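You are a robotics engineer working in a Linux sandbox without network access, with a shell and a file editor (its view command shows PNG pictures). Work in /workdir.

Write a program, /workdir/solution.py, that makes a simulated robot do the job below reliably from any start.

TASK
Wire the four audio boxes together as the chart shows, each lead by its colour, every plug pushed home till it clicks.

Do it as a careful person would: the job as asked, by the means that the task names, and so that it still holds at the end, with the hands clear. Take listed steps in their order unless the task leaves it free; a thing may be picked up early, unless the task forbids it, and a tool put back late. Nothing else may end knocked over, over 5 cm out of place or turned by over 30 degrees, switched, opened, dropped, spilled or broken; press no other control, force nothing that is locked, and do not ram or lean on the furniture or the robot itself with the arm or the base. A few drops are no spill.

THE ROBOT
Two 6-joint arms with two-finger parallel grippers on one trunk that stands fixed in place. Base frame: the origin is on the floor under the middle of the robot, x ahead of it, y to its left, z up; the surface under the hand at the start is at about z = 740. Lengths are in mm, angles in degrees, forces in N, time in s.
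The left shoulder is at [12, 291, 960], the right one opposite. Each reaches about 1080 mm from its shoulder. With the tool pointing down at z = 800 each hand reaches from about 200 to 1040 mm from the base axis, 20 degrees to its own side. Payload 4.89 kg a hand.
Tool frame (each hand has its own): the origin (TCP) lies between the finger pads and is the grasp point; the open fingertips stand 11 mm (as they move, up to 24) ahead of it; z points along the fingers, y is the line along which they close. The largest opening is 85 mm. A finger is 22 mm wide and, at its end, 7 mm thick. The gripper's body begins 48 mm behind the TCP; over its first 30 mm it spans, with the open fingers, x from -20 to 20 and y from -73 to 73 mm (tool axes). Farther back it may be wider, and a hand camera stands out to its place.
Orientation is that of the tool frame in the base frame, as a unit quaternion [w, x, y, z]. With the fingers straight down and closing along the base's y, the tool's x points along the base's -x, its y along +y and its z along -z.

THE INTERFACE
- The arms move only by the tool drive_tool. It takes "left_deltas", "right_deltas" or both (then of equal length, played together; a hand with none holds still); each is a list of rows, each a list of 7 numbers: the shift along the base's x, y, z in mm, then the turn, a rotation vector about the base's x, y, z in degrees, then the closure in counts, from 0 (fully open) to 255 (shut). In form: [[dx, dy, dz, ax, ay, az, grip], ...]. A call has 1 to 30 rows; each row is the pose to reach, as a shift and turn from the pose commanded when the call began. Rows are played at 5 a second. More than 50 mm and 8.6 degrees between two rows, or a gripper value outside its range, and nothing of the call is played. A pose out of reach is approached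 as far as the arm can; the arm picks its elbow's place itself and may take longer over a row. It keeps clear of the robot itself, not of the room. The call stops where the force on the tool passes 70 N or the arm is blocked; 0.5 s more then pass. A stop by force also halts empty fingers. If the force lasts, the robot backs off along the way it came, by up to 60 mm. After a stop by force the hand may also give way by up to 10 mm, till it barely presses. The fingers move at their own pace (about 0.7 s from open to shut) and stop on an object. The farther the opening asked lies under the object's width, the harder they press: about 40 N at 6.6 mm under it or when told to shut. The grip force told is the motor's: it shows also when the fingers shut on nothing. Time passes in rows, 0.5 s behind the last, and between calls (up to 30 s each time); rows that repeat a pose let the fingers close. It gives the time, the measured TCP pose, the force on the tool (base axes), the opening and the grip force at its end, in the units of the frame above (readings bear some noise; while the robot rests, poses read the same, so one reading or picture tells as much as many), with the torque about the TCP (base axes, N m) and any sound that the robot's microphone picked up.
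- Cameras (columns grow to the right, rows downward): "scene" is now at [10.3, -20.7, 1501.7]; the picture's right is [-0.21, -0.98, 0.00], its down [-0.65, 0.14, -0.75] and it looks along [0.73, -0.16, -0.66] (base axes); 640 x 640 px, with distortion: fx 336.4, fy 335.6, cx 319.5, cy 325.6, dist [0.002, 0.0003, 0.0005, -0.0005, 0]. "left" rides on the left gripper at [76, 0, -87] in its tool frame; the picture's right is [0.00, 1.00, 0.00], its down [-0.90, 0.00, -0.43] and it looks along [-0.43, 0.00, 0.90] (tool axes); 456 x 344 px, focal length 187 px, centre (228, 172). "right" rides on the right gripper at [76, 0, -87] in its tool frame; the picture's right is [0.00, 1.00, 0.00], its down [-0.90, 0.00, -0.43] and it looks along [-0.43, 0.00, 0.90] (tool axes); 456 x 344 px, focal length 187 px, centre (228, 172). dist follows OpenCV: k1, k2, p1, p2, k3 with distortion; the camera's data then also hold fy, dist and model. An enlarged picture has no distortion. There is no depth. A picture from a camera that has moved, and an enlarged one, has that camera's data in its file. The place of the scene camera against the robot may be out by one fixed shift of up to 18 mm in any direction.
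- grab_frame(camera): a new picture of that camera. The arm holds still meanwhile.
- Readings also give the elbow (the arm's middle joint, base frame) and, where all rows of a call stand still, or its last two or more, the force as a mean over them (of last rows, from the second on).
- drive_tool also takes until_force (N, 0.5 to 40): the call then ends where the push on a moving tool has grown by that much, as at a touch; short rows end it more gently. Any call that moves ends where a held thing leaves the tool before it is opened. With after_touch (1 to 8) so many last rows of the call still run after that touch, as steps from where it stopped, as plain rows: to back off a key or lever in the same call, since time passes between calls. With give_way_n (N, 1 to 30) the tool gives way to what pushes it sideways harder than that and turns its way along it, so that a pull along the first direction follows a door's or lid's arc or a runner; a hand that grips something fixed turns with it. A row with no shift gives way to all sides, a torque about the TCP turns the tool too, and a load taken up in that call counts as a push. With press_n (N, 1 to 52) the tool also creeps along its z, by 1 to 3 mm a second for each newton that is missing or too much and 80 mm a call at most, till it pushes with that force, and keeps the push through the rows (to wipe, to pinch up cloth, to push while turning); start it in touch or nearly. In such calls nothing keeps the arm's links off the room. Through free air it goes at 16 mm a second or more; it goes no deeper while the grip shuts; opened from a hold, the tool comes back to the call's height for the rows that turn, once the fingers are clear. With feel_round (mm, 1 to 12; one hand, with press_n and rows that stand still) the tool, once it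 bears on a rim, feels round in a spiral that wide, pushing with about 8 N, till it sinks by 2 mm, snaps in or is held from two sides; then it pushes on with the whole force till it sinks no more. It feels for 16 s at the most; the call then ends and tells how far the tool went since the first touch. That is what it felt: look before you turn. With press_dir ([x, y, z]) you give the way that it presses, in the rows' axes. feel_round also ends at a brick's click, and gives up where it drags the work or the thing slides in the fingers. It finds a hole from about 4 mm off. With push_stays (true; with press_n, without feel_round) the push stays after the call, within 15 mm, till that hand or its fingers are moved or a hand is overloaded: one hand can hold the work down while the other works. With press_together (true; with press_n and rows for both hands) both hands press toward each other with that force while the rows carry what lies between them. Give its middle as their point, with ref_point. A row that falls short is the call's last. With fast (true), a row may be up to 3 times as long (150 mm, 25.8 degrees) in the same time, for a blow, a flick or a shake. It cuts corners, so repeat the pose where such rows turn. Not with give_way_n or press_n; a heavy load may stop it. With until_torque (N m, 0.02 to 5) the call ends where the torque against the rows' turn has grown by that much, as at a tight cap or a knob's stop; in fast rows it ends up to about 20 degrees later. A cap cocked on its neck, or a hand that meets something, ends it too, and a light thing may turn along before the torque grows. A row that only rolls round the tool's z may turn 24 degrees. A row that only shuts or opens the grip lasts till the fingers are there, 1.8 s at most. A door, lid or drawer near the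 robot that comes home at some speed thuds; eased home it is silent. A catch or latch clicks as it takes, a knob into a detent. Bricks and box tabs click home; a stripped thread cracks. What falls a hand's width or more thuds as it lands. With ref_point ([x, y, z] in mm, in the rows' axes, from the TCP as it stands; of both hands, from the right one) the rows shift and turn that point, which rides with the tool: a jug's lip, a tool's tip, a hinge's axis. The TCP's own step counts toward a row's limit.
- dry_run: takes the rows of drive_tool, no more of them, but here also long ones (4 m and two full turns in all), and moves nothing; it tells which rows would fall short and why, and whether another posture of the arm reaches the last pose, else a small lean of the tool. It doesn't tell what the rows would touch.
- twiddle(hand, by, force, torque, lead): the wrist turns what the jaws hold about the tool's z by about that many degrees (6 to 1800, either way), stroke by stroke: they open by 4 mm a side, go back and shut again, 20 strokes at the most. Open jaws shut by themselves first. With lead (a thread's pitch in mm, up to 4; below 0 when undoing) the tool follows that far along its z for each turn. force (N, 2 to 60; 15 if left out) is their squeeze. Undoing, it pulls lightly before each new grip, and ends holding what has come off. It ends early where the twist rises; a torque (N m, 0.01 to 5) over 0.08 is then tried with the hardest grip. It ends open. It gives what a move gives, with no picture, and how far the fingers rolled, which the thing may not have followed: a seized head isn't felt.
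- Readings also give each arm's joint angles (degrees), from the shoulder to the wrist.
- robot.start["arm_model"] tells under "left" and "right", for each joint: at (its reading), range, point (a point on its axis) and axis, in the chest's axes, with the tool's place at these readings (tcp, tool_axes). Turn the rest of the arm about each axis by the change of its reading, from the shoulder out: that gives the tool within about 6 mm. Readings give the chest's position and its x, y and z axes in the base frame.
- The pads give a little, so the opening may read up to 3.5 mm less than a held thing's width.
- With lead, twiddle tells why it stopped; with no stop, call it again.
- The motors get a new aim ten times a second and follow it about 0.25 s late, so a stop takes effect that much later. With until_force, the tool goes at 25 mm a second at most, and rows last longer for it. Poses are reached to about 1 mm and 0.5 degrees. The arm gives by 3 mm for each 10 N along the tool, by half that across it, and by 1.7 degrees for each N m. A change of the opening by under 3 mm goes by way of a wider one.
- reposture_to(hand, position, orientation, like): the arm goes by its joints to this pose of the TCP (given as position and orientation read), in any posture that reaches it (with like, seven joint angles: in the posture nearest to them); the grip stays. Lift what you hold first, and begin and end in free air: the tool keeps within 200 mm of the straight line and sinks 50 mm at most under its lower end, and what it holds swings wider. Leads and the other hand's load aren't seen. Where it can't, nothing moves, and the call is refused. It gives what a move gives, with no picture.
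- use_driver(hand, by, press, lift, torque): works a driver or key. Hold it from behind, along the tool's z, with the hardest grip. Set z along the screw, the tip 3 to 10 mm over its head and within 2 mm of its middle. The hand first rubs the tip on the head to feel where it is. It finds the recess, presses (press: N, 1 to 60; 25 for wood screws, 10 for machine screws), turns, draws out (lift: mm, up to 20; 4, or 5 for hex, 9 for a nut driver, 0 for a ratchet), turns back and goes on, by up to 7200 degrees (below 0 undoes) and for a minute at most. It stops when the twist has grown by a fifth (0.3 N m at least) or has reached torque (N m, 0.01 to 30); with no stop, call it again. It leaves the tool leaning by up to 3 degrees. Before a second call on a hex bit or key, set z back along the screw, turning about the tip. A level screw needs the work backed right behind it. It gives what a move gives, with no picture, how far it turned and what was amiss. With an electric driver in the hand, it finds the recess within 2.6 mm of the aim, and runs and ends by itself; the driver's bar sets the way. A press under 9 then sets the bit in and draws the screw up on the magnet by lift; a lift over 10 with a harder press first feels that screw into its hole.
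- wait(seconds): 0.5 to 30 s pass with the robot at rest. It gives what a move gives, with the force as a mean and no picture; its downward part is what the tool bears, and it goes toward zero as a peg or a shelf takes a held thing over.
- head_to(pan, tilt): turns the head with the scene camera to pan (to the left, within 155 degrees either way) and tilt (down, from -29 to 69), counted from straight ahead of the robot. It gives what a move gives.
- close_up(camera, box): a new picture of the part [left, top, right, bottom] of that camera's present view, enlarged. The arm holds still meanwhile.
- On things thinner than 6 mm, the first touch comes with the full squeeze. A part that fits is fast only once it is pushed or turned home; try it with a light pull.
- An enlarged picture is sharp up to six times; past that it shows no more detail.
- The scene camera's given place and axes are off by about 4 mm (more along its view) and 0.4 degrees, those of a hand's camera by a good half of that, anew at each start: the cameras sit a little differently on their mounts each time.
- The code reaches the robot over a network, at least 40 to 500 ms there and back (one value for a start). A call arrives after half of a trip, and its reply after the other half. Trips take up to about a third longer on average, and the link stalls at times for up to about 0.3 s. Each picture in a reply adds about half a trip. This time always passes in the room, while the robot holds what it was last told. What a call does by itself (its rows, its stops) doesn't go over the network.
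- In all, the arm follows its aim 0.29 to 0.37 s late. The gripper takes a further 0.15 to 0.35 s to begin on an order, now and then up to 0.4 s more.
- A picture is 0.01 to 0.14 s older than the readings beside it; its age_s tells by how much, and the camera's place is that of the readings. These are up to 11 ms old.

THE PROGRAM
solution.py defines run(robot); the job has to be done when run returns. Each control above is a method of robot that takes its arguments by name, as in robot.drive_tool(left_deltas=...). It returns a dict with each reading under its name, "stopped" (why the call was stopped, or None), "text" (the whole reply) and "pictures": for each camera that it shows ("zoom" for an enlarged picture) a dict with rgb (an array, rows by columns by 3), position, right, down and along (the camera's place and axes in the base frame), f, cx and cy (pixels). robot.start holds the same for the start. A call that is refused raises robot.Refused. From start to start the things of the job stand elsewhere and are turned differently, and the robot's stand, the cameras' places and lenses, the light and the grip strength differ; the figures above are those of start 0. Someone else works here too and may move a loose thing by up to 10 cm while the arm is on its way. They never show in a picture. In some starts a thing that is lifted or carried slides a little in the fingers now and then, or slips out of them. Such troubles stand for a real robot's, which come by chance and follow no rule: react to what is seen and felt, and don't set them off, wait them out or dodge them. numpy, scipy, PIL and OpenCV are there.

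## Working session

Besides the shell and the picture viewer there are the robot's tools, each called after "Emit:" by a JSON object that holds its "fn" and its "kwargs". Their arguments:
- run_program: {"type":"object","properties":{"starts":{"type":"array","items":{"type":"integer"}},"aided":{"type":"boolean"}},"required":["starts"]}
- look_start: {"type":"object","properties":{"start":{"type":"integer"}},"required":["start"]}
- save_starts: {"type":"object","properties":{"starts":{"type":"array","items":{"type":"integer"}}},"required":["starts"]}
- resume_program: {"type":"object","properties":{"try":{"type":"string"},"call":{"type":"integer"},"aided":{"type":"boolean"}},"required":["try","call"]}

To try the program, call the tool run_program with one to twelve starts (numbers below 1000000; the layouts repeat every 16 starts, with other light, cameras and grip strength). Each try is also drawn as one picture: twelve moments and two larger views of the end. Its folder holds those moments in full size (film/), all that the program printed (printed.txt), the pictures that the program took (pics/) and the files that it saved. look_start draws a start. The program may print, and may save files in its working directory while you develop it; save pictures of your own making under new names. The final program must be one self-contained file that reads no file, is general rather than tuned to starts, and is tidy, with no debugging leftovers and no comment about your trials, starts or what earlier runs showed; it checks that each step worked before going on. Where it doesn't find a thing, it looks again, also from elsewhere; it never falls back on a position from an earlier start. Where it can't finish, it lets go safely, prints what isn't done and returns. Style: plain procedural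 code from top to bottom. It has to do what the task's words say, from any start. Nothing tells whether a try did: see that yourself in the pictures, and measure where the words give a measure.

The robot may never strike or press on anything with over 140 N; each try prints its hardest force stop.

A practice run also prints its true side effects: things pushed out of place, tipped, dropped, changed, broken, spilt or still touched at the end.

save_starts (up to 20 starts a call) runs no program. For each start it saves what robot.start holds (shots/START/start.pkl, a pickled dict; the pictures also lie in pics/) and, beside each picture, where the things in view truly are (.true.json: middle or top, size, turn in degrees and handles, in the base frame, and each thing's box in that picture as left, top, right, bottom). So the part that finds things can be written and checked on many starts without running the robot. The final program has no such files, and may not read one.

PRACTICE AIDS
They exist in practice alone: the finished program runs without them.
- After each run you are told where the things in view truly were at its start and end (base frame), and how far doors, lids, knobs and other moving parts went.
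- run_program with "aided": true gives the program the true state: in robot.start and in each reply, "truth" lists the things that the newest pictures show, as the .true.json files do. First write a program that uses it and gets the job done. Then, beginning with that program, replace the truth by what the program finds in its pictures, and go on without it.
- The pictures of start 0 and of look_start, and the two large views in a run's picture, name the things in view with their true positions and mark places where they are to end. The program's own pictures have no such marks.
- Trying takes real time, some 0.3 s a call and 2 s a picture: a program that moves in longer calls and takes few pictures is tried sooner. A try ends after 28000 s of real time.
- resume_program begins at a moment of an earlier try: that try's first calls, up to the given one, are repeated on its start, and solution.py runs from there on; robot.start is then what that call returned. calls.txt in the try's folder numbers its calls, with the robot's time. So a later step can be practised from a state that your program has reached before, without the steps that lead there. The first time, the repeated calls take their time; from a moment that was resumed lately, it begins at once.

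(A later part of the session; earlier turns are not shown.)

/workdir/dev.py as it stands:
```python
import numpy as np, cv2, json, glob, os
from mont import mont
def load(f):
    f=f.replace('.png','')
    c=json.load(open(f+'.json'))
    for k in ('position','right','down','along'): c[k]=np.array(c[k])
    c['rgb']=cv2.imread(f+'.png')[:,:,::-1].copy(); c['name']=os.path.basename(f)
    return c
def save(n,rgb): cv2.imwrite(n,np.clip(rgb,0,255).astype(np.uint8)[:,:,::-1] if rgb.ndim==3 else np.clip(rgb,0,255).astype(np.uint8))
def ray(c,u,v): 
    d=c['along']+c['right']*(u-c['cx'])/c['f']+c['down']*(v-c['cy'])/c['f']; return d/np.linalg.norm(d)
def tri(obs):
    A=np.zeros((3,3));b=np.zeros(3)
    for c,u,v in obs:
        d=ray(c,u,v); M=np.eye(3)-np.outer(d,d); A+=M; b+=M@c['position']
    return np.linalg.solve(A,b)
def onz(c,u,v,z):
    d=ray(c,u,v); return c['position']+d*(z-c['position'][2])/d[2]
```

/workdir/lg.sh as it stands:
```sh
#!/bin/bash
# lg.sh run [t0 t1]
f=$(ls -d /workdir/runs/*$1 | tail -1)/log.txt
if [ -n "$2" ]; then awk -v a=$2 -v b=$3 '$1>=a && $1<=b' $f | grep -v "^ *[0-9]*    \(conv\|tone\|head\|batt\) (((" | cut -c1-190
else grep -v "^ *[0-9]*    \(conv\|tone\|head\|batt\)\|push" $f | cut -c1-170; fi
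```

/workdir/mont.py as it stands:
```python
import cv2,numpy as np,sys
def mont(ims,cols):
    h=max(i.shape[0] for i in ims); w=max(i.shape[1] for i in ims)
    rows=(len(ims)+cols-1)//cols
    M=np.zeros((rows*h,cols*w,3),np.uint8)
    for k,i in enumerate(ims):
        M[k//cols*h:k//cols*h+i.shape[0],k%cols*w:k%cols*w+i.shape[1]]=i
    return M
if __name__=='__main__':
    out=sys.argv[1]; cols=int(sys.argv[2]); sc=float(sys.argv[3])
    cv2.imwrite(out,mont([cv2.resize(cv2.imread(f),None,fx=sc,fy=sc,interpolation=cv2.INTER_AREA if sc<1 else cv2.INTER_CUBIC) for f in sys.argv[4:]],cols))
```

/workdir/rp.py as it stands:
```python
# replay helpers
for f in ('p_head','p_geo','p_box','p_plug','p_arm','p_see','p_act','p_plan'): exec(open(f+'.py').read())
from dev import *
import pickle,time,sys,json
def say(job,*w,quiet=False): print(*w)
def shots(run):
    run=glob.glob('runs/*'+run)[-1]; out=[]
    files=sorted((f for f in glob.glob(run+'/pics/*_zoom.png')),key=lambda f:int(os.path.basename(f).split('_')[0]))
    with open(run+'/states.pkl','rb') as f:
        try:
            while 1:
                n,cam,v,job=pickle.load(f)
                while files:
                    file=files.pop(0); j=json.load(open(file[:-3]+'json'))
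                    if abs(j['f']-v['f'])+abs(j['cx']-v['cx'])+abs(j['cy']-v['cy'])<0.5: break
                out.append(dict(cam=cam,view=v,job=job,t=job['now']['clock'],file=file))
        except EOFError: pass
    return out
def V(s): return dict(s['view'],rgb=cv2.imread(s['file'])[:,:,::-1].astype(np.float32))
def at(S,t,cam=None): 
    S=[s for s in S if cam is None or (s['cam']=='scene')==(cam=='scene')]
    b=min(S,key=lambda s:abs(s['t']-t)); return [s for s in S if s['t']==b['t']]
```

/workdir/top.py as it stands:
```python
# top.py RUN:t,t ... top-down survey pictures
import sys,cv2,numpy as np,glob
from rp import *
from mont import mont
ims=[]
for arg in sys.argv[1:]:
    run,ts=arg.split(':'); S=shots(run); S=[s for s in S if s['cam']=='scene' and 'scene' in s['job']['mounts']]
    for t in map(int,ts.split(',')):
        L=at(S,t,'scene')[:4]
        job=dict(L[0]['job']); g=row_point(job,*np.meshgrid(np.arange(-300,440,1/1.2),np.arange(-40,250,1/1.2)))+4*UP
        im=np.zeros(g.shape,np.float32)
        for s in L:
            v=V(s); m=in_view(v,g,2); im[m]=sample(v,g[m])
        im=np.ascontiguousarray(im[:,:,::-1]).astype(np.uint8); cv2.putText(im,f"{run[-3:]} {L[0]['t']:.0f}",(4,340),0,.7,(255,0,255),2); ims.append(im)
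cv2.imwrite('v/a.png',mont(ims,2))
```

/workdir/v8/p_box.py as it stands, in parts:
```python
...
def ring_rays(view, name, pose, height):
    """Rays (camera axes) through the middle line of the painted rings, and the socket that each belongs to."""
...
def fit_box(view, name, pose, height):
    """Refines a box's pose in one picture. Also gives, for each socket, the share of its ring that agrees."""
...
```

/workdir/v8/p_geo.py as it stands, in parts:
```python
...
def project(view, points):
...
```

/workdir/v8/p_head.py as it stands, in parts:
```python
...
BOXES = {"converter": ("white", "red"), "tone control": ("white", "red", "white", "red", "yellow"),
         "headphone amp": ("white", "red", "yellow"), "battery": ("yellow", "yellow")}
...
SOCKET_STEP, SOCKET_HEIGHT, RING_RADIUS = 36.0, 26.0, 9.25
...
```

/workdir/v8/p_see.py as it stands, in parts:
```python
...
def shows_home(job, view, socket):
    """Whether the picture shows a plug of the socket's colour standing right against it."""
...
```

Emit:
{"fn": "resume_program", "kwargs": {"try": "032_start129", "call": 320}}

```text
start 129: the program ran to its end; ended at 1229 s after 306 calls; force stops 0; side effects: none; picture: runs/034_start129/film.png
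truly, at the start (base frame, mm): white signal lead middle [690.0, -83.0, 744.0]; white jack plug middle [797.0, -72.0, 746.0], turned -95.0 degrees; white jack plug middle [792.0, -116.0, 746.0], turned -98.0 degrees; red signal lead middle [821.0, 75.0, 743.0]; red jack plug middle [911.0, 14.0, 746.0], turned -136.0 degrees; red jack plug middle [879.0, -16.0, 746.0], turned -136.0 degrees; white signal lead middle [569.0, -120.0, 744.0]; white jack plug middle [646.0, -191.0, 746.0], turned -144.0 degrees; white jack plug middle [618.0, -216.0, 746.0], turned -144.0 degrees; red signal lead middle [653.0, -58.0, 745.0]; red jack plug middle [729.0, -137.0, 747.0], turned -144.0 degrees; red jack plug middle [690.0, -157.0, 747.0], turned -149.0 degrees; yellow power lead middle [441.0, -316.0, 742.0]; yellow power plug middle [546.0, -366.0, 746.0], turned -126.0 degrees; yellow power plug middle [520.0, -402.0, 746.0], turned -126.0 degrees; yellow power lead middle [583.0, -191.0, 742.0]
truly, at the end (base frame, mm): white signal lead middle [821.0, -112.0, 764.0]; white jack plug middle [932.0, -73.0, 766.0], turned -134.0 degrees; white jack plug middle [848.0, -159.0, 766.0], turned 46.0 degrees; red signal lead middle [795.0, -71.0, 751.0]; red jack plug middle [908.0, -99.0, 766.0], turned -135.0 degrees; red jack plug middle [822.0, -185.0, 766.0], turned -135.0 degrees; white signal lead middle [673.0, -197.0, 754.0]; white jack plug middle [797.0, -210.0, 766.0], turned -135.0 degrees; white jack plug middle [688.0, -319.0, 766.0], turned -135.0 degrees; red signal lead middle [706.0, -217.0, 760.0]; red jack plug middle [771.0, -235.0, 766.0], turned -135.0 degrees; red jack plug middle [663.0, -344.0, 766.0], turned -136.0 degrees; yellow power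 lead middle [509.0, -327.0, 752.0]; yellow power plug middle [630.0, -363.0, 766.0], turned -135.0 degrees; yellow power plug middle [543.0, -449.0, 766.0], turned -135.0 degrees; yellow power lead middle [587.0, -270.0, 752.0]
 force on the tool changed by as much as was asked; the  {'until_force': 5}
 958    touch [-0.8 -0.1  5.1]
 958   draw relief 0 26 26 teth 0 to 13 153 short 5.1 w 28.8
 972 survey 9 [('w', 2.0), ('w', 2.0), ('w', 1.6)]
 972 white s,d,yaw -10 125 63 -> ('tone control', 0) ['right', 22, 0, 681, 7]
 985   look [0.1 0.2 0.7] z 7.7 dyaw 1 tilt 2 sc 2.02 fit 0.88
 993   grip [10, -5, 18, 0] True w 14.4
1007 survey 9 [('w', 2.0), ('w', 2.0), ('w', 1.4)]
1007 white s,d,yaw -9 117 58 -> ('tone control', 0) ['right', 22, 0, 681, 7]
1019   look [-2.8  0.8  0.2] z 7.2 dyaw 4 tilt 2 sc 2.02 fit 0.92
1019   blocked True 13 45
1022   best pull cord 111
1022   blockers [((0.9), ('tone control', 1)), ((0.4), ('tone control', 3))]
1031    stop: row 7 (right hand): the force on the tool changed by as much as was asked; the  {'until_force': 5}
1031    touch [0.6 0.9 3.5]
1031    wider 3.6
1036    stop: row 7 (right hand): the force on the tool changed by as much as was asked; the  {'until_force': 5}
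1036    touch [1.5 1.1 4.8]
1041    stop: row 6 (right hand): the force on the tool changed by as much as was asked; the  {'until_force': 3.5}
1041   draw cord 0 111 38 teth 0 to -23 138 short 5.0 w 3.4
1055 survey 9 [('w', 2.0), ('w', 2.0), ('w', 1.7)]
1055 white s,d,yaw -23 142 82 -> ('tone control', 0) ['right', 22, 0, 681, 7]
1069   look [-3.1 -0.6  0.4] z 7.4 dyaw -1 tilt 2 sc 2.05 fit 0.98
1077   grip [0, 0, 24, 0] True w 13.0
1088   held [1.2 0.5 0.2] [-0.  1. -0.] 1.0 1
1100   home True [0.9 0.5 0.2] 18
1115 survey 10 [('w', 2.0), ('w', 2.0)]
1115   pairing -50
1115 white s,d,yaw -98 110 31 -> ('tone control', 2) ['right', 22, 0, 674, 7]
1128   look [-0.5  0.3  0.3] z 7.3 dyaw 0 tilt 3 sc 2.05 fit 1.0
1136   grip [0, 0, 24, 0] True w 12.8
1147   held [1.  0.3 0.2] [0. 0. 1.] 1.0 1
1157   home True [-0.2  0.   0.2] 12
1172 survey 11 [('w', 2.0)]
1172 white s,d,yaw 120 84 -39 -> ('headphone amp', 0) ['right', 22, 0, 559, 7]
1182   look [-0.4  0.4  0.1] z 7.1 dyaw 2 tilt -4 sc 2.04 fit 0.84
1190   grip [0, 0, 24, 0] True w 13.3
1204   held [ 0.2  0.3 -0.4] [1. 0. 2.] 1.0 1
1215   home True [-0.  -0.2  0.1] 11
1229    gap tone 1 0.8 1.6 0.8
1229    gap tone 4 0.6 1.7 1.0
1229    gap tone 0 0.3 1.8 0.8
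1229    gap tone 3 0.7 1.6 0.9
1229    gap tone 2 0.1 1.7 1.0
1229    gap head 2 0.5 1.7 1.0
1229    gap head 1 0.5 1.6 0.8
1229    gap head 0 0.3 1.8 1.0
1229    gap conv 1 0.4 1.7 0.8
1229    gap conv 0 1.8 1.8 0.9
1229    gap batt 0 0.3 1.6 1.0
1229    gap batt 1 0.3 1.5 0.9
```

```bash
cd /workdir && cat > t37.py <<'E'
import re,glob,numpy as np,sys
G=[]
for f in sorted(sum((glob.glob('runs/'+p+'_start*/log.txt') for p in sys.argv[1:]),[])):
    T=open(f).read(); g=re.findall(r'(\d+) +gap (\w+) (\d) (-?[\d.]+) ([\d.]+) ([\d.]+)',T)
    if not g: continue
    t=g[-1][0]; g=[x for x in g if x[0]==t]; G+=[float(x[3]) for x in g]
    big=[x[1:] for x in g if float(x[3])>1.0]; none=re.findall(r'^ *'+t+r' +(\w+) None',T,re.M)
    if big or none or 'pressed' in T: print(f[5:-8],big,none,re.findall(r'pressed (\w+)',T))
print(len(G),np.percentile(G,[0,5,50,90,95,99,100]))
E
python t37.py 030 031 032 033 034; grep -E "conv \(|conv None|s,d,yaw|draw|stop|pull|ends|survey" runs/033_start129/log.txt | cut -c1-130 | head -60
```

```text
030_start98 [('tone', '4', '1.4', '1.6', '1.0'), ('tone', '3', '1.6', '1.6', '0.9'), ('tone', '2', '1.1', '1.9', '1.0'), ('tone', '1', '1.1', '1.7', '0.9')] ['tone', 'head', 'conv'] ['False', 'False']
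031_start110 [('head', '2', '1.2', '1.5', '1.0')] [] []
031_start111 [] ['tone', 'head', 'conv'] []
031_start114 [] ['tone', 'head', 'conv'] []
032_start113 [('tone', '0', '1.5', '1.8', '1.0')] ['tone'] ['False', 'False']
032_start123 [] ['conv'] []
032_start125 [] [] ['False']
032_start127 [] ['tone', 'head'] []
033_start129 [('tone', '4', '1.2', '1.7', '1.0'), ('conv', '0', '1.9', '1.9', '1.0')] [] []
034_start129 [('conv', '0', '1.8', '1.8', '0.9')] [] []
391 [-1.1   0.1   0.4   0.7   0.8   1.41  1.9 ]
 521    conv (([ 0.7, -0.9, -0.3]), ([0.6, 0.3]))
 521 survey 7 [('w', 2.0), ('w', 2.0), ('y', 1.8), ('w', 1.8), ('y', 1.7)]
 521   ends [(48, -1), (48, 2.0), (20, 1.8), (47, 0.4), (47, 0.4), (47, 0.4)]
 521 white s,d,yaw -36 81 71 -> ('tone control', 0) ['right', 29, 0, 673, 4]
 540   best pull pin 220
 571    stop: row 7 (right hand): the force on the tool changed by as much as was asked; the  {'until_force': 3.5}
 578    pull [2.2, 0.3, 0.2]
 583    stop: row 9 (right hand): the force on the tool changed by as much as was asked; the  {'until_force': 2.5}
 585    pull [0.8, -1.2, -0.8]
 596    conv (([-22. ,  -8.1,  12.9]), ([0.4, 0.3]))
 596 survey 6 [('w', 2.0), ('w', 2.0), ('w', 2.0), ('y', 1.8), ('r', 1.7), ('y', 1.7)]
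 596   ends [(53, -1), (39, 2.0), (48, 2.0), (16, 2.0), (39, 2.0), (16, 2.0), (55, 1.1)]
 596 white s,d,yaw -19 91 63 -> ('tone control', 0) ['right', 22, 0, 682, 7]
 628    stop: row 10 (right hand): the force on the tool changed by as much as was asked; the {'until_force': 3.5}
 649    conv (([ 0.1, -0.1,  0.1]), ([0.5, 0.3]))
 649 survey 6 [('w', 2.0), ('r', 2.0), ('w', 2.0), ('w', 1.9), ('y', 1.8), ('y', 1.6)]
 649   ends [(53, -1), (43, 2.0), (56, 2.0), (7, 1.9), (8, 1.9), (23, 0.7), (26, 0.7)]
 649 white s,d,yaw -22 88 33 -> ('tone control', 0) ['right', 22, 0, 682, 7]
 666   best pull pin 44
 679   draw pin 0 44 33 teth 0 to -2 57 short -0.3 w 6.5
 692    conv (([-0. ,  0.1, -0. ]), ([0.5, 0.3]))
 692 survey 6 [('r', 2.0), ('w', 2.0), ('w', 2.0), ('y', 1.8), ('y', 1.8), ('w', 1.6)]
 692   ends [(43, -1), (42, 2.0), (55, 2.0), (13, 1.6), (14, 1.6), (39, 0.6), (40, 0.6)]
 692 white s,d,yaw -4 66 7 -> ('tone control', 0) ['right', 22, 0, 682, 7]
 750    conv (([ 0.1, -0. , -0. ]), ([0.5, 0.3]))
 750 survey 7 [('w', 2.0), ('w', 2.0), ('r', 2.0), ('y', 1.8), ('y', 1.8)]
 750   ends [(50, -1), (2, 2.0), (2, 2.0), (46, 0.5), (45, 0.5)]
 750 red s,d,yaw 8 134 -67 -> ('tone control', 1) ['right', 22, 0, 712, 7]
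 807    conv (([ 0., -0.,  0.]), ([0.4, 0.3]))
 807 survey 8 [('w', 2.0), ('w', 2.0), ('y', 1.8), ('y', 1.8)]
 807 yellow s,d,yaw 204 80 -7 -> ('battery', 0) ['right', 22, 0, 427, 7]
 863    conv (([-0. ,  0.1, -0. ]), ([0.5, 0.2]))
 863 survey 9 [('w', 2.0), ('w', 2.0), ('y', 1.7)]
 863   ends [(50, -1), (11, 1.7), (11, 1.7), (36, 0.8)]
 863 yellow s,d,yaw 146 49 -8 -> ('tone control', 4) ['right', 22, 0, 547, 7]
 876   best pull pin 220
 888    stop: row 6 (right hand): the force on the tool changed by as much as was asked; the  {'until_force': 3.5}
 888   draw pin 0 220 29 teth 0 to 160 87 short 0.6 w 5.5
 891    pull [2.2, 1.2, 0.2]
 902    conv (([-0., -0.,  0.]), ([0.4, 0.3]))
 902 survey 9 [('w', 2.0), ('w', 2.0), ('y', 1.8)]
 902   ends [(50, -1), (9, 1.8), (9, 1.8)]
 902 yellow s,d,yaw 152 84 3 -> ('tone control', 4) ['right', 22, 0, 548, 7]
 958    conv (([ 0., -0.,  0.]), ([0.5, 0.3]))
 958 survey 10 [('w', 2.0), ('w', 1.9)]
 958 white s,d,yaw 115 94 -25 -> ('tone control', 2) ['right', 22, 0, 615, 7]
 974   best pull cord 33
 987   draw cord 0 33 63 teth 0 to 143 86 short -0.0 w 3.0
1000    conv (([-0.,  0., -0.]), ([0.5, 0.3]))
1000 survey 10 [('w', 2.0), ('w', 2.0)]
1000 white s,d,yaw 180 122 -25 -> ('headphone amp', 0) ['right', 22, 0, 473, 7]
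1056    conv (([ 0. ,  0.1, -0. ]), ([0.5, 0.3]))
1056 survey 11 [('w', 1.8)]
1056   ends [(50, -1), (5, 1.8), (5, 1.8), (39, 0.8), (43, 0.4)]
1056 white s,d,yaw 128 42 -8 -> ('tone control', 2) ['right', 35, 0, 599, 0]
1070   best pull cord 169
1084   draw cord 0 169 98 teth 0 to 123 36 short 0.4 w 2.5
1097    conv (([-0. , -0.2,  0. ]), ([0.4, 0.3]))
1097 survey 11 [('w', 1.8)]
1097   ends [(50, -1), (6, 1.8), (6, 1.8), (39, 0.7), (42, 0.5)]
```

```bash
cd /workdir && ./lg.sh 033_start129 540 596 | cut -c1-150; python top.py 033_start129:521,596,750,1156
```

```text
 540   best pull pin 220
 540   blockers [((3.7), ('tone control', 1))]
 540   spot 0.9 20 130
 553 seated ('tone control', 1) right 22 0 [ 2.5  0.6 -0.1] 1.89 0.48
 565    out 41.1 [-0.3, 0.4, -0.1]
 571    stop: row 7 (right hand): the force on the tool changed by as much as was asked; the  {'until_force': 3.5}
 578    pull [2.2, 0.3, 0.2]
 583    stop: row 9 (right hand): the force on the tool changed by as much as was asked; the  {'until_force': 2.5}
 585    pull [0.8, -1.2, -0.8]
 596    tone (([ 0., -0.,  0.]), ([1. , 1. , 1. , 0.2, 1. ]))
 596    head (([0.1, 0. , 0. ]), ([1. , 0.2, 0.6]))
 596    conv (([-22. ,  -8.1,  12.9]), ([0.4, 0.3]))
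 596    batt (([ 0.1,  0. , -0. ]), ([1. , 0.6]))
 596 survey 6 [('w', 2.0), ('w', 2.0), ('w', 2.0), ('y', 1.8), ('r', 1.7), ('y', 1.7)]
 596   ends [(53, -1), (39, 2.0), (48, 2.0), (16, 2.0), (39, 2.0), (16, 2.0), (55, 1.1)]
 596 white s,d,yaw -19 91 63 -> ('tone control', 0) ['right', 22, 0, 682, 7]
```

View /workdir/v/a.png

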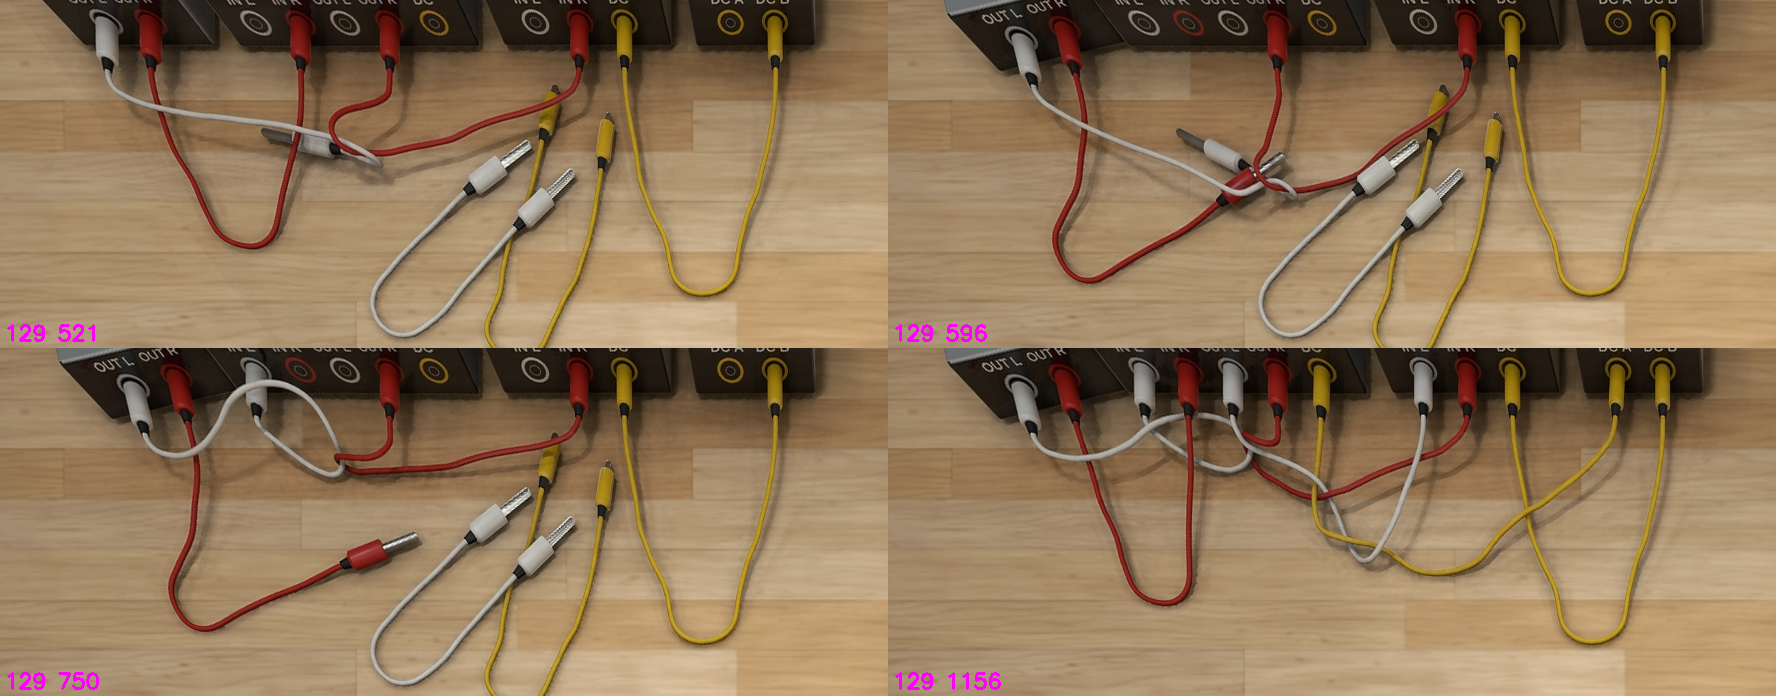

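```bash
cd /workdir && grep -E "gap|doubt|pressed|seated \(" runs/032_start125/log.txt | awk '!/gap/ || $5>1.0' | cut -c1-120; grep -E "gap|doubt|pressed|seated \(" runs/032_start113/log.txt | awk '!/gap/ || $5>1.0'| cut -c1-120 | tail -12; cat > t38.py <<'E'
from rp import *
def say(job,*w,quiet=False):
    if w[0].strip()=='gap': G.append(w[3])
for run in sys.argv[1:]:
    S=shots(run); S=[s for s in S if s['cam']=='scene' and len(s['job']['seated'])==12]
    L=at(S,S[-1]['t'],'scene')[:4]; job=dict(L[-1]['job']); views=[V(s) for s in L]; job['boxes']=dict(job['boxes'])
    for name,pose in list(job['boxes'].items()):
        middle = np.r_[pose[:2], job["table"] + SOCKET_HEIGHT]
        view = min(views[1:], key=lambda v: abs(project(v, middle)[0] - v["rgb"].shape[1] / 2))
        p,ag=fit_box(view,name,pose,job['table']+26); n=len(ring_rays(view,name,pose,job['table']+26)[0]); out=[]
        for q in (pose,p):
            job['boxes'][name]=q; G=[]
            for k in range(len(BOXES[name])): shows_home(job,view,(name,k))
            out.append([float(g) for g in G])
        print(run,name[:4],n,(p-pose).round(1),ag.round(2),*out)
E
python t38.py 030_start98 031_start111 031_start114 032_start113 032_start123 032_start127
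```

```text
 401 seated ('tone control', 0) right 22 0 [-0.6  0.1  0.4] 1.89 0.88
 599   doubtful {('battery', 0)}
 624 seated ('tone control', 4) right 22 0 [ 2.7 -0.1  0.2] 1.69 0.56
 660   doubtful {('battery', 0)}
 715   doubtful {('battery', 0)}
 772   doubtful {('battery', 0)}
 828   doubtful {('battery', 0)}
 853 seated ('tone control', 2) right 22 0 [ 2.3 -0.2  0.2] 1.84 0.56
 890   doubtful {('battery', 0)}
 944   doubtful {('battery', 0)}
1000   doubtful {('battery', 0)}
1051   doubtful {('battery', 0)}
1100    gap batt 0 3.2 1.8 1.0
1100   doubtful {('battery', 0)}
1107 seated ('battery', 0) right 22 0 [-1.   0.2 -0. ] 1.89 0.64
1117   pressed False [-12.3, 13.6, 3.0]
 564 seated ('tone control', 1) right 22 0 [ 2.8  0.3 -0.2] 1.71 0.62
 754 seated ('tone control', 0) right 22 0 [-0.5  0.3  0.1] 2.0 0.88
 916 seated ('tone control', 2) right 22 0 [-0.5  0.5  0.3] 1.9 0.98
1365   doubtful {('tone control', 3), ('tone control', 4)}
1421    gap tone 0 1.5 1.8 1.0
1421   doubtful {('tone control', 3), ('tone control', 4)}
1432 seated ('tone control', 3) right 22 0 [ 5.2 -0.7 -0.3] 1.68 0.52
1442   pressed False [-10.9, 14.8, -0.5]
1461 seated ('tone control', 4) right 22 0 [ 6.6 -0.7  0.3] 1.8 0.58
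1471   pressed False [-14.6, 16.3, 1.7]
1489    gap tone 0 1.5 1.8 1.0
   gap tone 0 0.5 2.0 1.0
   gap tone 1 1.1 1.7 0.9
   gap tone 2 1.1 1.9 1.0
   gap tone 3 1.6 1.6 0.9
   gap tone 4 1.4 1.6 1.0
   gap tone 0 -0.1 1.9 1.0
   gap tone 1 0.4 1.7 0.9
   gap tone 2 0.2 1.8 1.0
   gap tone 3 0.7 1.6 0.9
   gap tone 4 0.4 1.6 1.0
030_start98 tone 55 [-1.1  0.2 -0.2] [0.   0.   0.   0.   0.53] [] []
   gap head 0 0.3 1.9 1.0
   gap head 1 0.5 1.7 0.9
   gap head 2 0.4 1.7 1.0
   gap head 0 0.3 1.9 1.0
   gap head 1 0.6 1.7 0.9
   gap head 2 0.4 1.7 1.0
030_start98 head 19 [ 0.  0. -0.] [0.   0.   0.53] [] []
   gap conv 0 3.0 2.0 0.9
   gap conv 1 3.2 1.8 0.8
   gap conv 0 3.0 2.0 0.9
   gap conv 1 3.2 1.8 0.8
030_start98 conv 18 [0. 0. 0.] [0. 0.] [] []
   gap batt 0 0.5 1.7 1.0
   gap batt 1 0.3 1.7 1.0
   gap batt 0 0.5 1.7 1.0
   gap batt 1 0.3 1.7 1.0
030_start98 batt 38 [-0.  0. -0.] [0.53 0.53] [] []
   gap tone 0 0.3 1.9 1.0
   gap tone 1 0.4 1.6 0.9
   gap tone 2 0.3 1.9 1.0
   gap tone 3 0.5 1.5 1.0
   gap tone 4 -0.1 1.6 1.0
   gap tone 0 0.5 1.9 1.0
   gap tone 1 0.6 1.6 0.9
   gap tone 2 0.4 1.9 1.0
   gap tone 3 0.5 1.5 0.9
   gap tone 4 -0.0 1.6 1.0
031_start111 tone 19 [ 0.1 -0.  -0. ] [0.   0.   0.   0.   0.53] [] []
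   gap head 0 -0.3 1.7 1.0
   gap head 1 -0.4 1.3 0.9
   gap head 2 -0.9 1.2 1.0
   gap head 0 -0.3 1.7 1.0
   gap head 1 -0.4 1.3 0.9
   gap head 2 -0.9 1.2 1.0
031_start111 head 11 [0. 0. 0.] [0. 0. 0.] [] []
   gap conv 0 -0.5 1.8 1.0
   gap conv 1 -0.3 1.5 0.9
   gap conv 0 -0.5 1.8 1.0
   gap conv 1 -0.3 1.5 0.9
031_start111 conv 4 [0. 0. 0.] [0. 0.] [] []
   gap batt 0 0.3 1.6 1.0
   gap batt 1 0.7 1.7 1.0
   gap batt 0 0.3 1.6 1.0
   gap batt 1 0.7 1.7 1.0
031_start111 batt 37 [-0.  0. -0.] [0.53 0.5 ] [] []
   gap tone 0 0.3 1.9 1.0
   gap tone 1 0.2 1.5 0.7
   gap tone 2 0.3 1.8 1.0
   gap tone 3 0.7 1.4 0.9
   gap tone 4 0.2 1.5 1.0
   gap tone 0 0.4 1.9 1.0
   gap tone 1 0.2 1.5 0.7
   gap tone 2 0.3 1.8 1.0
   gap tone 3 0.8 1.5 0.9
   gap tone 4 0.3 1.5 0.9
031_start114 tone 37 [0.1 0.  0. ] [0.22 0.11 0.   0.06 0.53] [] []
   gap head 0 0.3 1.8 0.9
   gap head 1 0.5 1.5 0.9
   gap head 2 0.4 1.6 1.0
   gap head 0 0.3 1.9 0.9
   gap head 1 0.5 1.5 0.8
   gap head 2 0.4 1.6 1.0
031_start114 head 20 [ 0. -0. -0.] [0.   0.   0.56] [] []
   gap conv 0 -0.7 1.6 0.8
   gap conv 1 -0.7 1.2 0.8
   gap conv 0 -0.7 1.6 0.8
   gap conv 1 -0.7 1.2 0.8
031_start114 conv 0 [0. 0. 0.] [0. 0.] [] []
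   gap batt 0 0.4 1.7 0.9
   gap batt 1 0.4 1.6 1.0
   gap batt 0 0.4 1.7 1.0
   gap batt 1 0.4 1.7 1.0
031_start114 batt 40 [-0.  -0.1 -0. ] [0.56 0.56] [] []
   gap tone 0 1.5 1.8 1.0
   gap tone 1 0.3 1.4 0.9
   gap tone 2 -1.1 1.5 1.0
   gap tone 3 -2.1 0.7 0.9
   gap tone 4 -3.5 0.8 1.0
   gap tone 0 0.7 1.9 1.0
   gap tone 1 0.5 1.6 0.9
   gap tone 2 0.2 1.8 1.0
   gap tone 3 0.4 1.4 0.9
   gap tone 4 0.1 1.4 1.0
032_start113 tone 21 [ 0.5 -1.2  1.8] [0.03 0.03 0.   0.   0.56] [] []
   gap head 0 0.5 1.9 1.0
   gap head 1 0.4 1.5 0.9
   gap head 2 0.6 1.6 1.0
   gap head 0 0.5 1.9 1.0
   gap head 1 0.4 1.5 0.9
   gap head 2 0.6 1.6 1.0
032_start113 head 27 [-0. -0. -0.] [0.17 0.   0.58] [] []
   gap conv 0 0.4 1.8 1.0
   gap conv 1 0.3 1.6 0.9
   gap conv 0 0.5 1.9 1.0
   gap conv 1 0.5 1.6 0.8
032_start113 conv 21 [ 0.  -0.1  0. ] [0.39 0.31] [] []
   gap batt 0 0.1 1.5 1.0
   gap batt 1 0.2 1.5 1.0
   gap batt 0 0.1 1.5 1.0
   gap batt 1 0.2 1.5 1.0
032_start113 batt 41 [-0. -0.  0.] [0.58 0.56] [] []
   gap tone 0 0.5 1.8 0.8
   gap tone 1 0.6 1.5 0.7
   gap tone 2 1.0 1.8 1.0
   gap tone 3 0.4 1.5 0.8
   gap tone 4 0.6 1.6 0.8
   gap tone 0 0.5 1.8 0.9
   gap tone 1 0.6 1.5 0.7
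   gap tone 2 1.0 1.8 1.0
   gap tone 3 0.3 1.5 0.8
   gap tone 4 0.6 1.6 0.9
032_start123 tone 40 [-0.  0.  0.] [0.14 0.   0.33 0.08 0.56] [] []
   gap head 0 0.1 1.8 1.0
   gap head 1 0.1 1.2 0.9
   gap head 2 0.3 1.5 0.9
   gap head 0 0.5 1.9 1.0
   gap head 1 0.5 1.4 0.9
   gap head 2 0.4 1.6 1.0
032_start123 head 42 [ 1.3  0.8 -0.2] [0.25 0.08 0.56] [] []
   gap conv 0 0.5 1.9 0.8
   gap conv 1 0.5 1.4 0.8
   gap conv 0 0.3 1.9 0.8
   gap conv 1 0.4 1.4 0.8
032_start123 conv 18 [-0.2  0.   0.1] [0.22 0.14] [] []
   gap batt 0 0.2 1.6 1.0
   gap batt 1 0.3 1.6 0.9
   gap batt 0 0.2 1.6 1.0
   gap batt 1 0.3 1.6 1.0
032_start123 batt 40 [-0.  0. -0.] [0.56 0.56] [] []
   gap tone 0 0.5 1.8 0.8
   gap tone 1 0.7 1.5 0.7
   gap tone 2 0.5 1.8 0.9
   gap tone 3 0.5 1.4 0.7
   gap tone 4 0.3 1.4 0.9
   gap tone 0 0.6 1.8 0.8
   gap tone 1 0.7 1.5 0.7
   gap tone 2 0.6 1.8 0.8
   gap tone 3 0.6 1.4 0.8
   gap tone 4 0.4 1.4 0.9
032_start127 tone 27 [ 0.2 -0.  -0. ] [0.06 0.11 0.03 0.   0.56] [] []
   gap head 0 0.2 1.8 0.9
   gap head 1 0.4 1.4 0.8
   gap head 2 0.4 1.5 0.9
   gap head 0 0.3 1.8 0.9
   gap head 1 0.5 1.4 0.8
   gap head 2 0.6 1.5 0.9
032_start127 head 18 [ 0.2 -0.  -0. ] [0.   0.   0.56] [] []
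   gap conv 0 0.3 1.8 0.9
   gap conv 1 0.8 1.5 0.6
   gap conv 0 0.4 1.8 0.9
   gap conv 1 0.9 1.5 0.6
032_start127 conv 16 [ 0.2  0.  -0.2] [0.36 0.17] [] []
   gap batt 0 0.3 1.4 0.9
   gap batt 1 0.3 1.5 0.9
   gap batt 0 0.3 1.5 0.9
   gap batt 1 0.3 1.5 0.9
032_start127 batt 38 [-0. -0. -0.] [0.53 0.53] [] []
```

```bash
cd /workdir && ls && wc -l p_*.py && cat build.sh && cat p_head.py p_dbg.py
```

```text
base0.py
build.sh
dev.py
e1.py
e10.py
e2.py
e3.py
e4.py
e5.py
e6.py
e7.py
e8.py
e9.py
ed.py
land.pkl
lg.sh
mkres.py
mont.py
p_act.py
p_arm.py
p_box.py
p_dbg.py
p_exp.py
p_geo.py
p_head.py
p_plan.py
p_plug.py
p_see.py
ph.py
pics
pics.py
rings16.pkl
rp.py
runs
shots
solution.py
st.py
start0
sz
t1.py
t10.py
t11.py
t12.py
t13.py
t14.py
t15.py
t16.py
t17.py
t18.py
t19.py
t2.py
t20.py
t21.py
t22.py
t23.py
t24.py
t25.py
t26.py
t27.py
t28.py
t29.py
t3.py
t30.py
t31.py
t32.py
t33.py
t34.py
t35.py
t36.py
t37.py
t38.py
t4.py
t5.py
t6.py
t7.py
t8.py
t9.py
th.py
top.py
v
v3_debug.py
v4
v4_debug.py
v5
v5_debug.py
v6
v7
v8
x.py
x.txt
y.txt
zz.py
  487 p_act.py
  184 p_arm.py
  151 p_box.py
   36 p_dbg.py
   31 p_exp.py
   65 p_geo.py
   40 p_head.py
  382 p_plan.py
  260 p_plug.py
  237 p_see.py
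 1873 total
#!/bin/bash
cd /workdir
if [ "$1" = final ]; then
  cat p_head.py p_geo.py p_box.py p_plug.py p_arm.py p_see.py p_act.py p_plan.py | grep -v '# dbg' > solution.py
else
  cat p_head.py p_dbg.py p_geo.py p_box.py p_plug.py p_arm.py p_see.py p_act.py p_plan.py > solution.py
fi
python -m pyflakes solution.py 2>/dev/null || python -c "import solution"
"""Wires the converter, tone control, headphone amp and battery together, one plug at a time.

The head camera finds the boxes and the loose plugs. A hand camera measures each plug before it is
gripped and again in the fingers, and the plug is pushed into its socket until it is heard to click.
Lengths are in mm, angles in degrees, forces in N.
"""
import itertools

import cv2
import numpy as np
from scipy import ndimage
from scipy.optimize import least_squares
from scipy.spatial.transform import Rotation

# The boxes with their sockets' colours from left to right, and the pairs of sockets that the chart joins.
BOXES = {"converter": ("white", "red"), "tone control": ("white", "red", "white", "red", "yellow"),
         "headphone amp": ("white", "red", "yellow"), "battery": ("yellow", "yellow")}
WIRING = [(("converter", 0), ("tone control", 0)), (("converter", 1), ("tone control", 1)),
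          (("tone control", 2), ("headphone amp", 0)), (("tone control", 3), ("headphone amp", 1)),
          (("tone control", 4), ("battery", 0)), (("headphone amp", 2), ("battery", 1))]
SOCKET_STEP, SOCKET_HEIGHT, RING_RADIUS = 36.0, 26.0, 9.25
BOX_HEIGHT, BOX_DEPTH, BOX_MARGIN = 53.0, 100.0, 34.0

# A plug's measures; places along its axis count from the middle of its body.
PLUGS = {"white": {"radius": 7.0, "pin": 30.0, "cord": 295.0},
         "red": {"radius": 7.0, "pin": 30.0, "cord": 295.0},
         "yellow": {"radius": 6.0, "pin": 9.5, "cord": 360.0}}
COLOURS = list(PLUGS)
BODY_FRONT, BODY_RIM, PLUG_TAIL = 15.0, -12.5, -23.0
RELIEF = (-14.5, 3.9, -23.0, 2.7)

# The robot.
UP = np.array([0.0, 0.0, 1.0])
TABLE_HEIGHT = 740.0
PARKED = {"right": np.array([430.0, -620.0, 1100.0]), "left": np.array([480.0, 380.0, 1100.0])}
FINGERTIP, FINGER_HALF = 24.4, 11.0
HAND_CAMERA = np.array([76.0, 0.0, -87.0])
SNAG = 3.5


RESUME = None
STRESS = False
def say(job, *words, quiet=False):
    with np.printoptions(suppress=True, linewidth=200):
        line = "%4.0f " % job["now"]["clock"] + " ".join(str(w) for w in words)
    line = line.replace("array", "").replace("np.float64", "").replace("np.int64", "")
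    with open("log.txt", "a") as f:
        f.write(line + "\n")
def finish_log():
    pass


SHOTS = [0]
def note(job, view, camera):
    import pickle
    SHOTS[0] += 1
    keep = {k: job[k] for k in ("table", "mounts", "casts", "boxes", "seated", "bystanders", "troubles", "row", "pulls", "unplugged", "waiting") if k in job}
    keep["now"] = {k: v for k, v in job["now"].items() if k not in ("pictures", "arm_model")}
    with open("states.pkl", "ab") as f:
        pickle.dump((SHOTS[0], camera, {k: v for k, v in view.items() if k != "rgb"}, keep), f)


def resumed(robot):
    import base64, pickle
    _, job, start, code = min(pickle.loads(base64.b64decode(RESUME)), key=lambda c: abs(c[0] - robot.start["clock"]))
    for key, value in start.items():
        if key not in robot.start: robot.start[key] = value
    job["robot"] = robot
    job["now"] = robot.wait(seconds=0.5)
    for lens in job["lenses"].values(): lens["rgb"] = np.zeros(lens["rgb"])
    job["lenses"]["scene"] = as_view(robot.grab_frame(camera="scene")["pictures"]["scene"])
    job["grip"] = {h: 255 if job["now"][h + "_finger_force"] > 5 else round(255 * (1 - min(job["now"][h + "_grip_width"] + 0.3, 85) / 85)) for h in PARKED}
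    exec(code, globals(), {"job": job})
    print("".join(l[:130].rstrip() + "\n" for l in open("log.txt") if not any(w in l for w in ("push", "    tone", "    head", "    conv", "    batt", "  box", "  in ", "order", "ends"))))
```

```bash
cd /workdir && cat p_geo.py p_box.py
```

```text
# ---------------------------------------------------------------- geometry and pictures

def unit(v):
    return np.asarray(v, float) / np.linalg.norm(v)


def heading(yaw):
    """The level unit vector at this angle (degrees) from the base's x."""
    return np.array([np.cos(np.radians(yaw)), np.sin(np.radians(yaw)), 0.0])


def yaw_of(v):
    return float(np.degrees(np.arctan2(v[1], v[0])))


def wrap(angle):
    return (angle + 180.0) % 360.0 - 180.0


def turn(axis, degrees):
    return Rotation.from_rotvec(unit(axis) * np.radians(degrees)).as_matrix()


def tool_axes(yaw, pitch, roll=0.0):
    """Tool axes with the fingers down, leaning ahead along yaw by pitch, rolled about that heading."""
    return turn(UP, yaw) @ turn([1, 0, 0], roll) @ turn([0, 1, 0], -pitch) @ np.diag([-1.0, 1.0, -1.0])


def as_view(picture):
    """A picture with its camera: place p and axes R (columns: right, down, along)."""
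    axes = np.column_stack([picture["right"], picture["down"], picture["along"]])
    return {"rgb": np.asarray(picture["rgb"], np.float32), "p": np.array(picture["position"], float),
            "R": Rotation.from_matrix(axes).as_matrix(), "f": picture["f"], "fy": picture.get("fy", picture["f"]),
            "cx": picture["cx"], "cy": picture["cy"], "dist": picture.get("dist")}


def project(view, points):
    q = (np.asarray(points, float) - view["p"]) @ view["R"]
    depth = np.maximum(q[..., 2], 1.0)
    x, y = q[..., 0] / depth, q[..., 1] / depth
    if view["dist"] is not None:
        k1, k2, p1, p2, k3 = view["dist"]
        r2 = np.minimum(x * x + y * y, 4.0)
        gain = 1 + r2 * (k1 + r2 * (k2 + r2 * k3))
        x, y = x * gain + 2 * p1 * x * y + p2 * (r2 + 2 * x * x), y * gain + p1 * (r2 + 2 * y * y) + 2 * p2 * x * y
    return np.stack([view["cx"] + view["f"] * x, view["cy"] + view["fy"] * y], -1)


def in_view(view, points, margin=0.0):
    uv = project(view, points)
    rows, columns = view["rgb"].shape[:2]
    return (uv[..., 0] > margin) & (uv[..., 0] < columns - margin) & (uv[..., 1] > margin) & (uv[..., 1] < rows - margin)


def sample(view, points, image=None):
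    """The picture's values (or those of an image made from it) where these points show."""
    uv = (project(view, points) - 0.5).astype(np.float32)
    image = view["rgb"] if image is None else image
    count = uv[..., 0].size
    flat = np.zeros((-(-count // 1000) * 1000, 2), np.float32)
    flat[:count] = uv.reshape(-1, 2)
    values = cv2.remap(image, flat.reshape(-1, 1000, 2), None, cv2.INTER_LINEAR, borderMode=cv2.BORDER_CONSTANT)
    return values.reshape(len(flat), -1)[:count].reshape(uv.shape[:-1] + image.shape[2:])


# ---------------------------------------------------------------- boxes and sockets

def socket_places(name, pose, height):
    """The middles of a box's sockets, left to right. A pose is x, y and the heading into the box."""
    count = len(BOXES[name])
    steps = (np.arange(count) - (count - 1) / 2) * SOCKET_STEP
    return np.array([pose[0], pose[1], height]) + steps[:, None] * heading(pose[2] - 90)


def paint_of(rgb):
    """Tells white, red and yellow paint apart."""
    green, blue = rgb[..., 1] / (rgb[..., 0] + 1), rgb[..., 2] / (rgb[..., 0] + 1)
    return np.where(green < 0.52, "red", np.where(blue < 0.58 * green, "yellow", "white"))


def ring_scores(view, points, yaw):
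    """For each colour, how well a socket's ring shows round each of these points (0 to 1)."""
    bright = np.log(view["rgb"][..., 0] + 8)
    side = heading(yaw - 90)
    scores = {colour: 0.0 for colour in PLUGS}
    paints = paint_of(view["rgb"])
    masks = np.dstack([cv2.dilate((paints == colour).astype(np.uint8), np.ones((2, 2))) for colour in PLUGS])
    masks = masks.astype(np.float32)
    for angle in np.radians(np.arange(0, 360, 30)):
        out = np.cos(angle) * side + np.sin(angle) * UP
        inner, band, outer = (sample(view, points + r * out, bright) for r in (6.0, RING_RADIUS, 12.5))
        contrast = np.clip(band - np.maximum(inner, outer), 0.0, 0.45) / (0.45 * 12)
        painted = sample(view, points + RING_RADIUS * out, masks)
        for k, colour in enumerate(PLUGS):
            scores[colour] = scores[colour] + contrast * painted[..., k]
    return scores


def search_box(view, name, guess, height, reach, swing, taken=()):
    """The pose near a guess at which the box's rings show best, and their mean score.
    taken: the places of other boxes' sockets."""
    count = len(BOXES[name])
    span = int(reach + count * SOCKET_STEP / 2)
    depth = int(reach + count * SOCKET_STEP / 2 * np.sin(np.radians(swing))) + 1
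    across, ahead = np.meshgrid(np.arange(-span, span + 1.0), np.arange(-depth, depth + 1.0))
    grid = np.array([guess[0], guess[1], height]) + across[..., None] * heading(guess[2] - 90) \
        + ahead[..., None] * heading(guess[2])
    scores = ring_scores(view, grid, guess[2])
    for place in taken:
        for colour in scores:
            scores[colour][np.linalg.norm(grid - place, axis=2) < 20] = 0
    near = (np.abs(across) <= reach) & (np.abs(ahead) <= reach)
    best = (-1.0, guess)
    for angle in sorted(np.arange(-swing, swing + 0.1, 1.0), key=abs):
        total = 0.0
        for k, colour in enumerate(BOXES[name]):
            step = (k - (count - 1) / 2) * SOCKET_STEP
            shift = np.float32([[1, 0, -step * np.cos(np.radians(angle))], [0, 1, -step * np.sin(np.radians(angle))]])
            total = total + cv2.warpAffine(np.float32(scores[colour]), shift, across.shape[::-1])
        total = cv2.GaussianBlur(total, (0, 0), 0.7) * near / count
        spot = np.unravel_index(total.argmax(), total.shape)
        if total[spot] > best[0]:
            best = (float(total[spot]), np.array([grid[spot][0], grid[spot][1], guess[2] + angle]))
    return best[1], best[0]


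def ring_rays(view, name, pose, height):
    """Rays (camera axes) through the middle line of the painted rings, and the socket that each belongs to."""
    angles = np.radians(np.arange(0, 360, 10))
    out = np.cos(angles)[:, None] * heading(pose[2] - 90) + np.sin(angles)[:, None] * UP
    radii = np.arange(5.2, 13.35, 0.1)
    rays, owners = [], []
    for k, middle in enumerate(socket_places(name, pose, height)):
        points = middle + out[:, None] * radii[:, None]
        colours = sample(view, points)
        for direction, line, seen in zip(out, colours, in_view(view, points, 2).all(1)):
            level = line[:, 0]
            peak = int(ndimage.uniform_filter1d(level, 21).argmax())
            if not seen or not 18 <= peak <= len(radii) - 19 or paint_of(line[peak]) != BOXES[name][k]:
                continue
            top, low_in, low_out = level[peak - 5:peak + 6].mean(), level[:peak].min(), level[peak:].min()
            if top + 8 < 1.4 * (max(low_in, low_out) + 8):
                continue
            edges = []
            for way, low in ((-1, low_in), (1, low_out)):
                run = level[peak::way] - (top + low) / 2
                i = int(np.argmax(run < 0))
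                if i > 0:
                    edges.append(radii[peak] + way * 0.1 * (i - 1 + run[i - 1] / (run[i - 1] - run[i])))
            if len(edges) == 2 and 1.7 < edges[1] - edges[0] < 3.7:
                rays.append((middle + direction * np.mean(edges) - view["p"]) @ view["R"])
                owners.append(k)
    return np.reshape(rays, (-1, 3)), np.array(owners, int)


def ring_misfit(place, axes, rays, owners, name, pose, height):
    """How far (mm, on the box's front) each ray passes from its ring's middle line."""
    middles = socket_places(name, pose, height)[owners]
    normal, directions = heading(pose[2]), rays @ axes.T
    hits = place + directions * (((middles - place) @ normal) / (directions @ normal))[:, None]
    return np.linalg.norm(hits - middles, axis=1) - RING_RADIUS


def fit_box(view, name, pose, height):
    """Refines a box's pose in one picture. Also gives, for each socket, the share of its ring that agrees."""
    start, agreed = np.array(pose, float), np.zeros(len(BOXES[name]))
    for _ in range(3):
        rays, owners = ring_rays(view, name, pose, height)
        if len(rays) < 12:
            return start, agreed * 0

        def misfit(x):
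            return np.r_[ring_misfit(view["p"], view["R"], rays, owners, name, x, height), [0.05, 0.05, 0.4] * (x - start)]

        fit = least_squares(misfit, pose, loss="soft_l1", f_scale=0.15)
        pose = fit.x
        agreed = np.bincount(owners[np.abs(fit.fun[:len(rays)]) < 0.5], minlength=len(agreed)) / 36
    return pose, agreed


def white_cast(view, name, pose, height):
    """The camera's colour cast (log ratios red/green and green/blue), read off a box's white rings."""
    rays, owners = ring_rays(view, name, pose, height)
    white = np.array(BOXES[name])[owners] == "white"
    logs = np.log(sample(view, view["p"] + rays[white] @ view["R"].T) + 4)
    return np.median(logs[:, :2] - logs[:, 1:], axis=0) - 0.055


def fit_mount(sightings, boxes, height, shift, slack):
    """Fits a camera's error on its mount to the rings that it saw, with the boxes' poses and the sockets'
    height. shift (mm) tells how far the camera may be off, slack how far the height and the boxes may be."""
    names = sorted({name for _, name, _, _ in sightings})
    start = np.concatenate([np.zeros(6), [height]] + [boxes[name] for name in names])
    spread = np.r_[[0.4] * 3, [shift] * 3, slack[0], [slack[1]] * (len(start) - 7)]

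    def misfit(x):
        poses, errors = dict(zip(names, x[7:].reshape(-1, 3))), []
        for view, name, rays, owners in sightings:
            camera = corrected(view, x[:6])
            errors.append(ring_misfit(camera["p"], camera["R"], rays, owners, name, poses[name], x[6]))
        return np.concatenate(errors)

    def weighed(x):
        errors = misfit(x)
        return np.r_[errors / (1 + (errors / 0.3) ** 2) ** 0.25, 0.4 * (x - start) / spread]

    x = least_squares(weighed, start, x_scale=np.minimum(spread, 1.0)).x
    return x[:6], x[6], dict(zip(names, x[7:].reshape(-1, 3))), float(np.median(np.abs(misfit(x))))


def corrected(view, mount):
    """The view with the camera's error on its mount (turn in degrees, shift in mm, camera axes) taken out."""
    return dict(view, R=view["R"] @ Rotation.from_rotvec(mount[:3], degrees=True).as_matrix(),
                p=view["p"] + view["R"] @ mount[3:])
```

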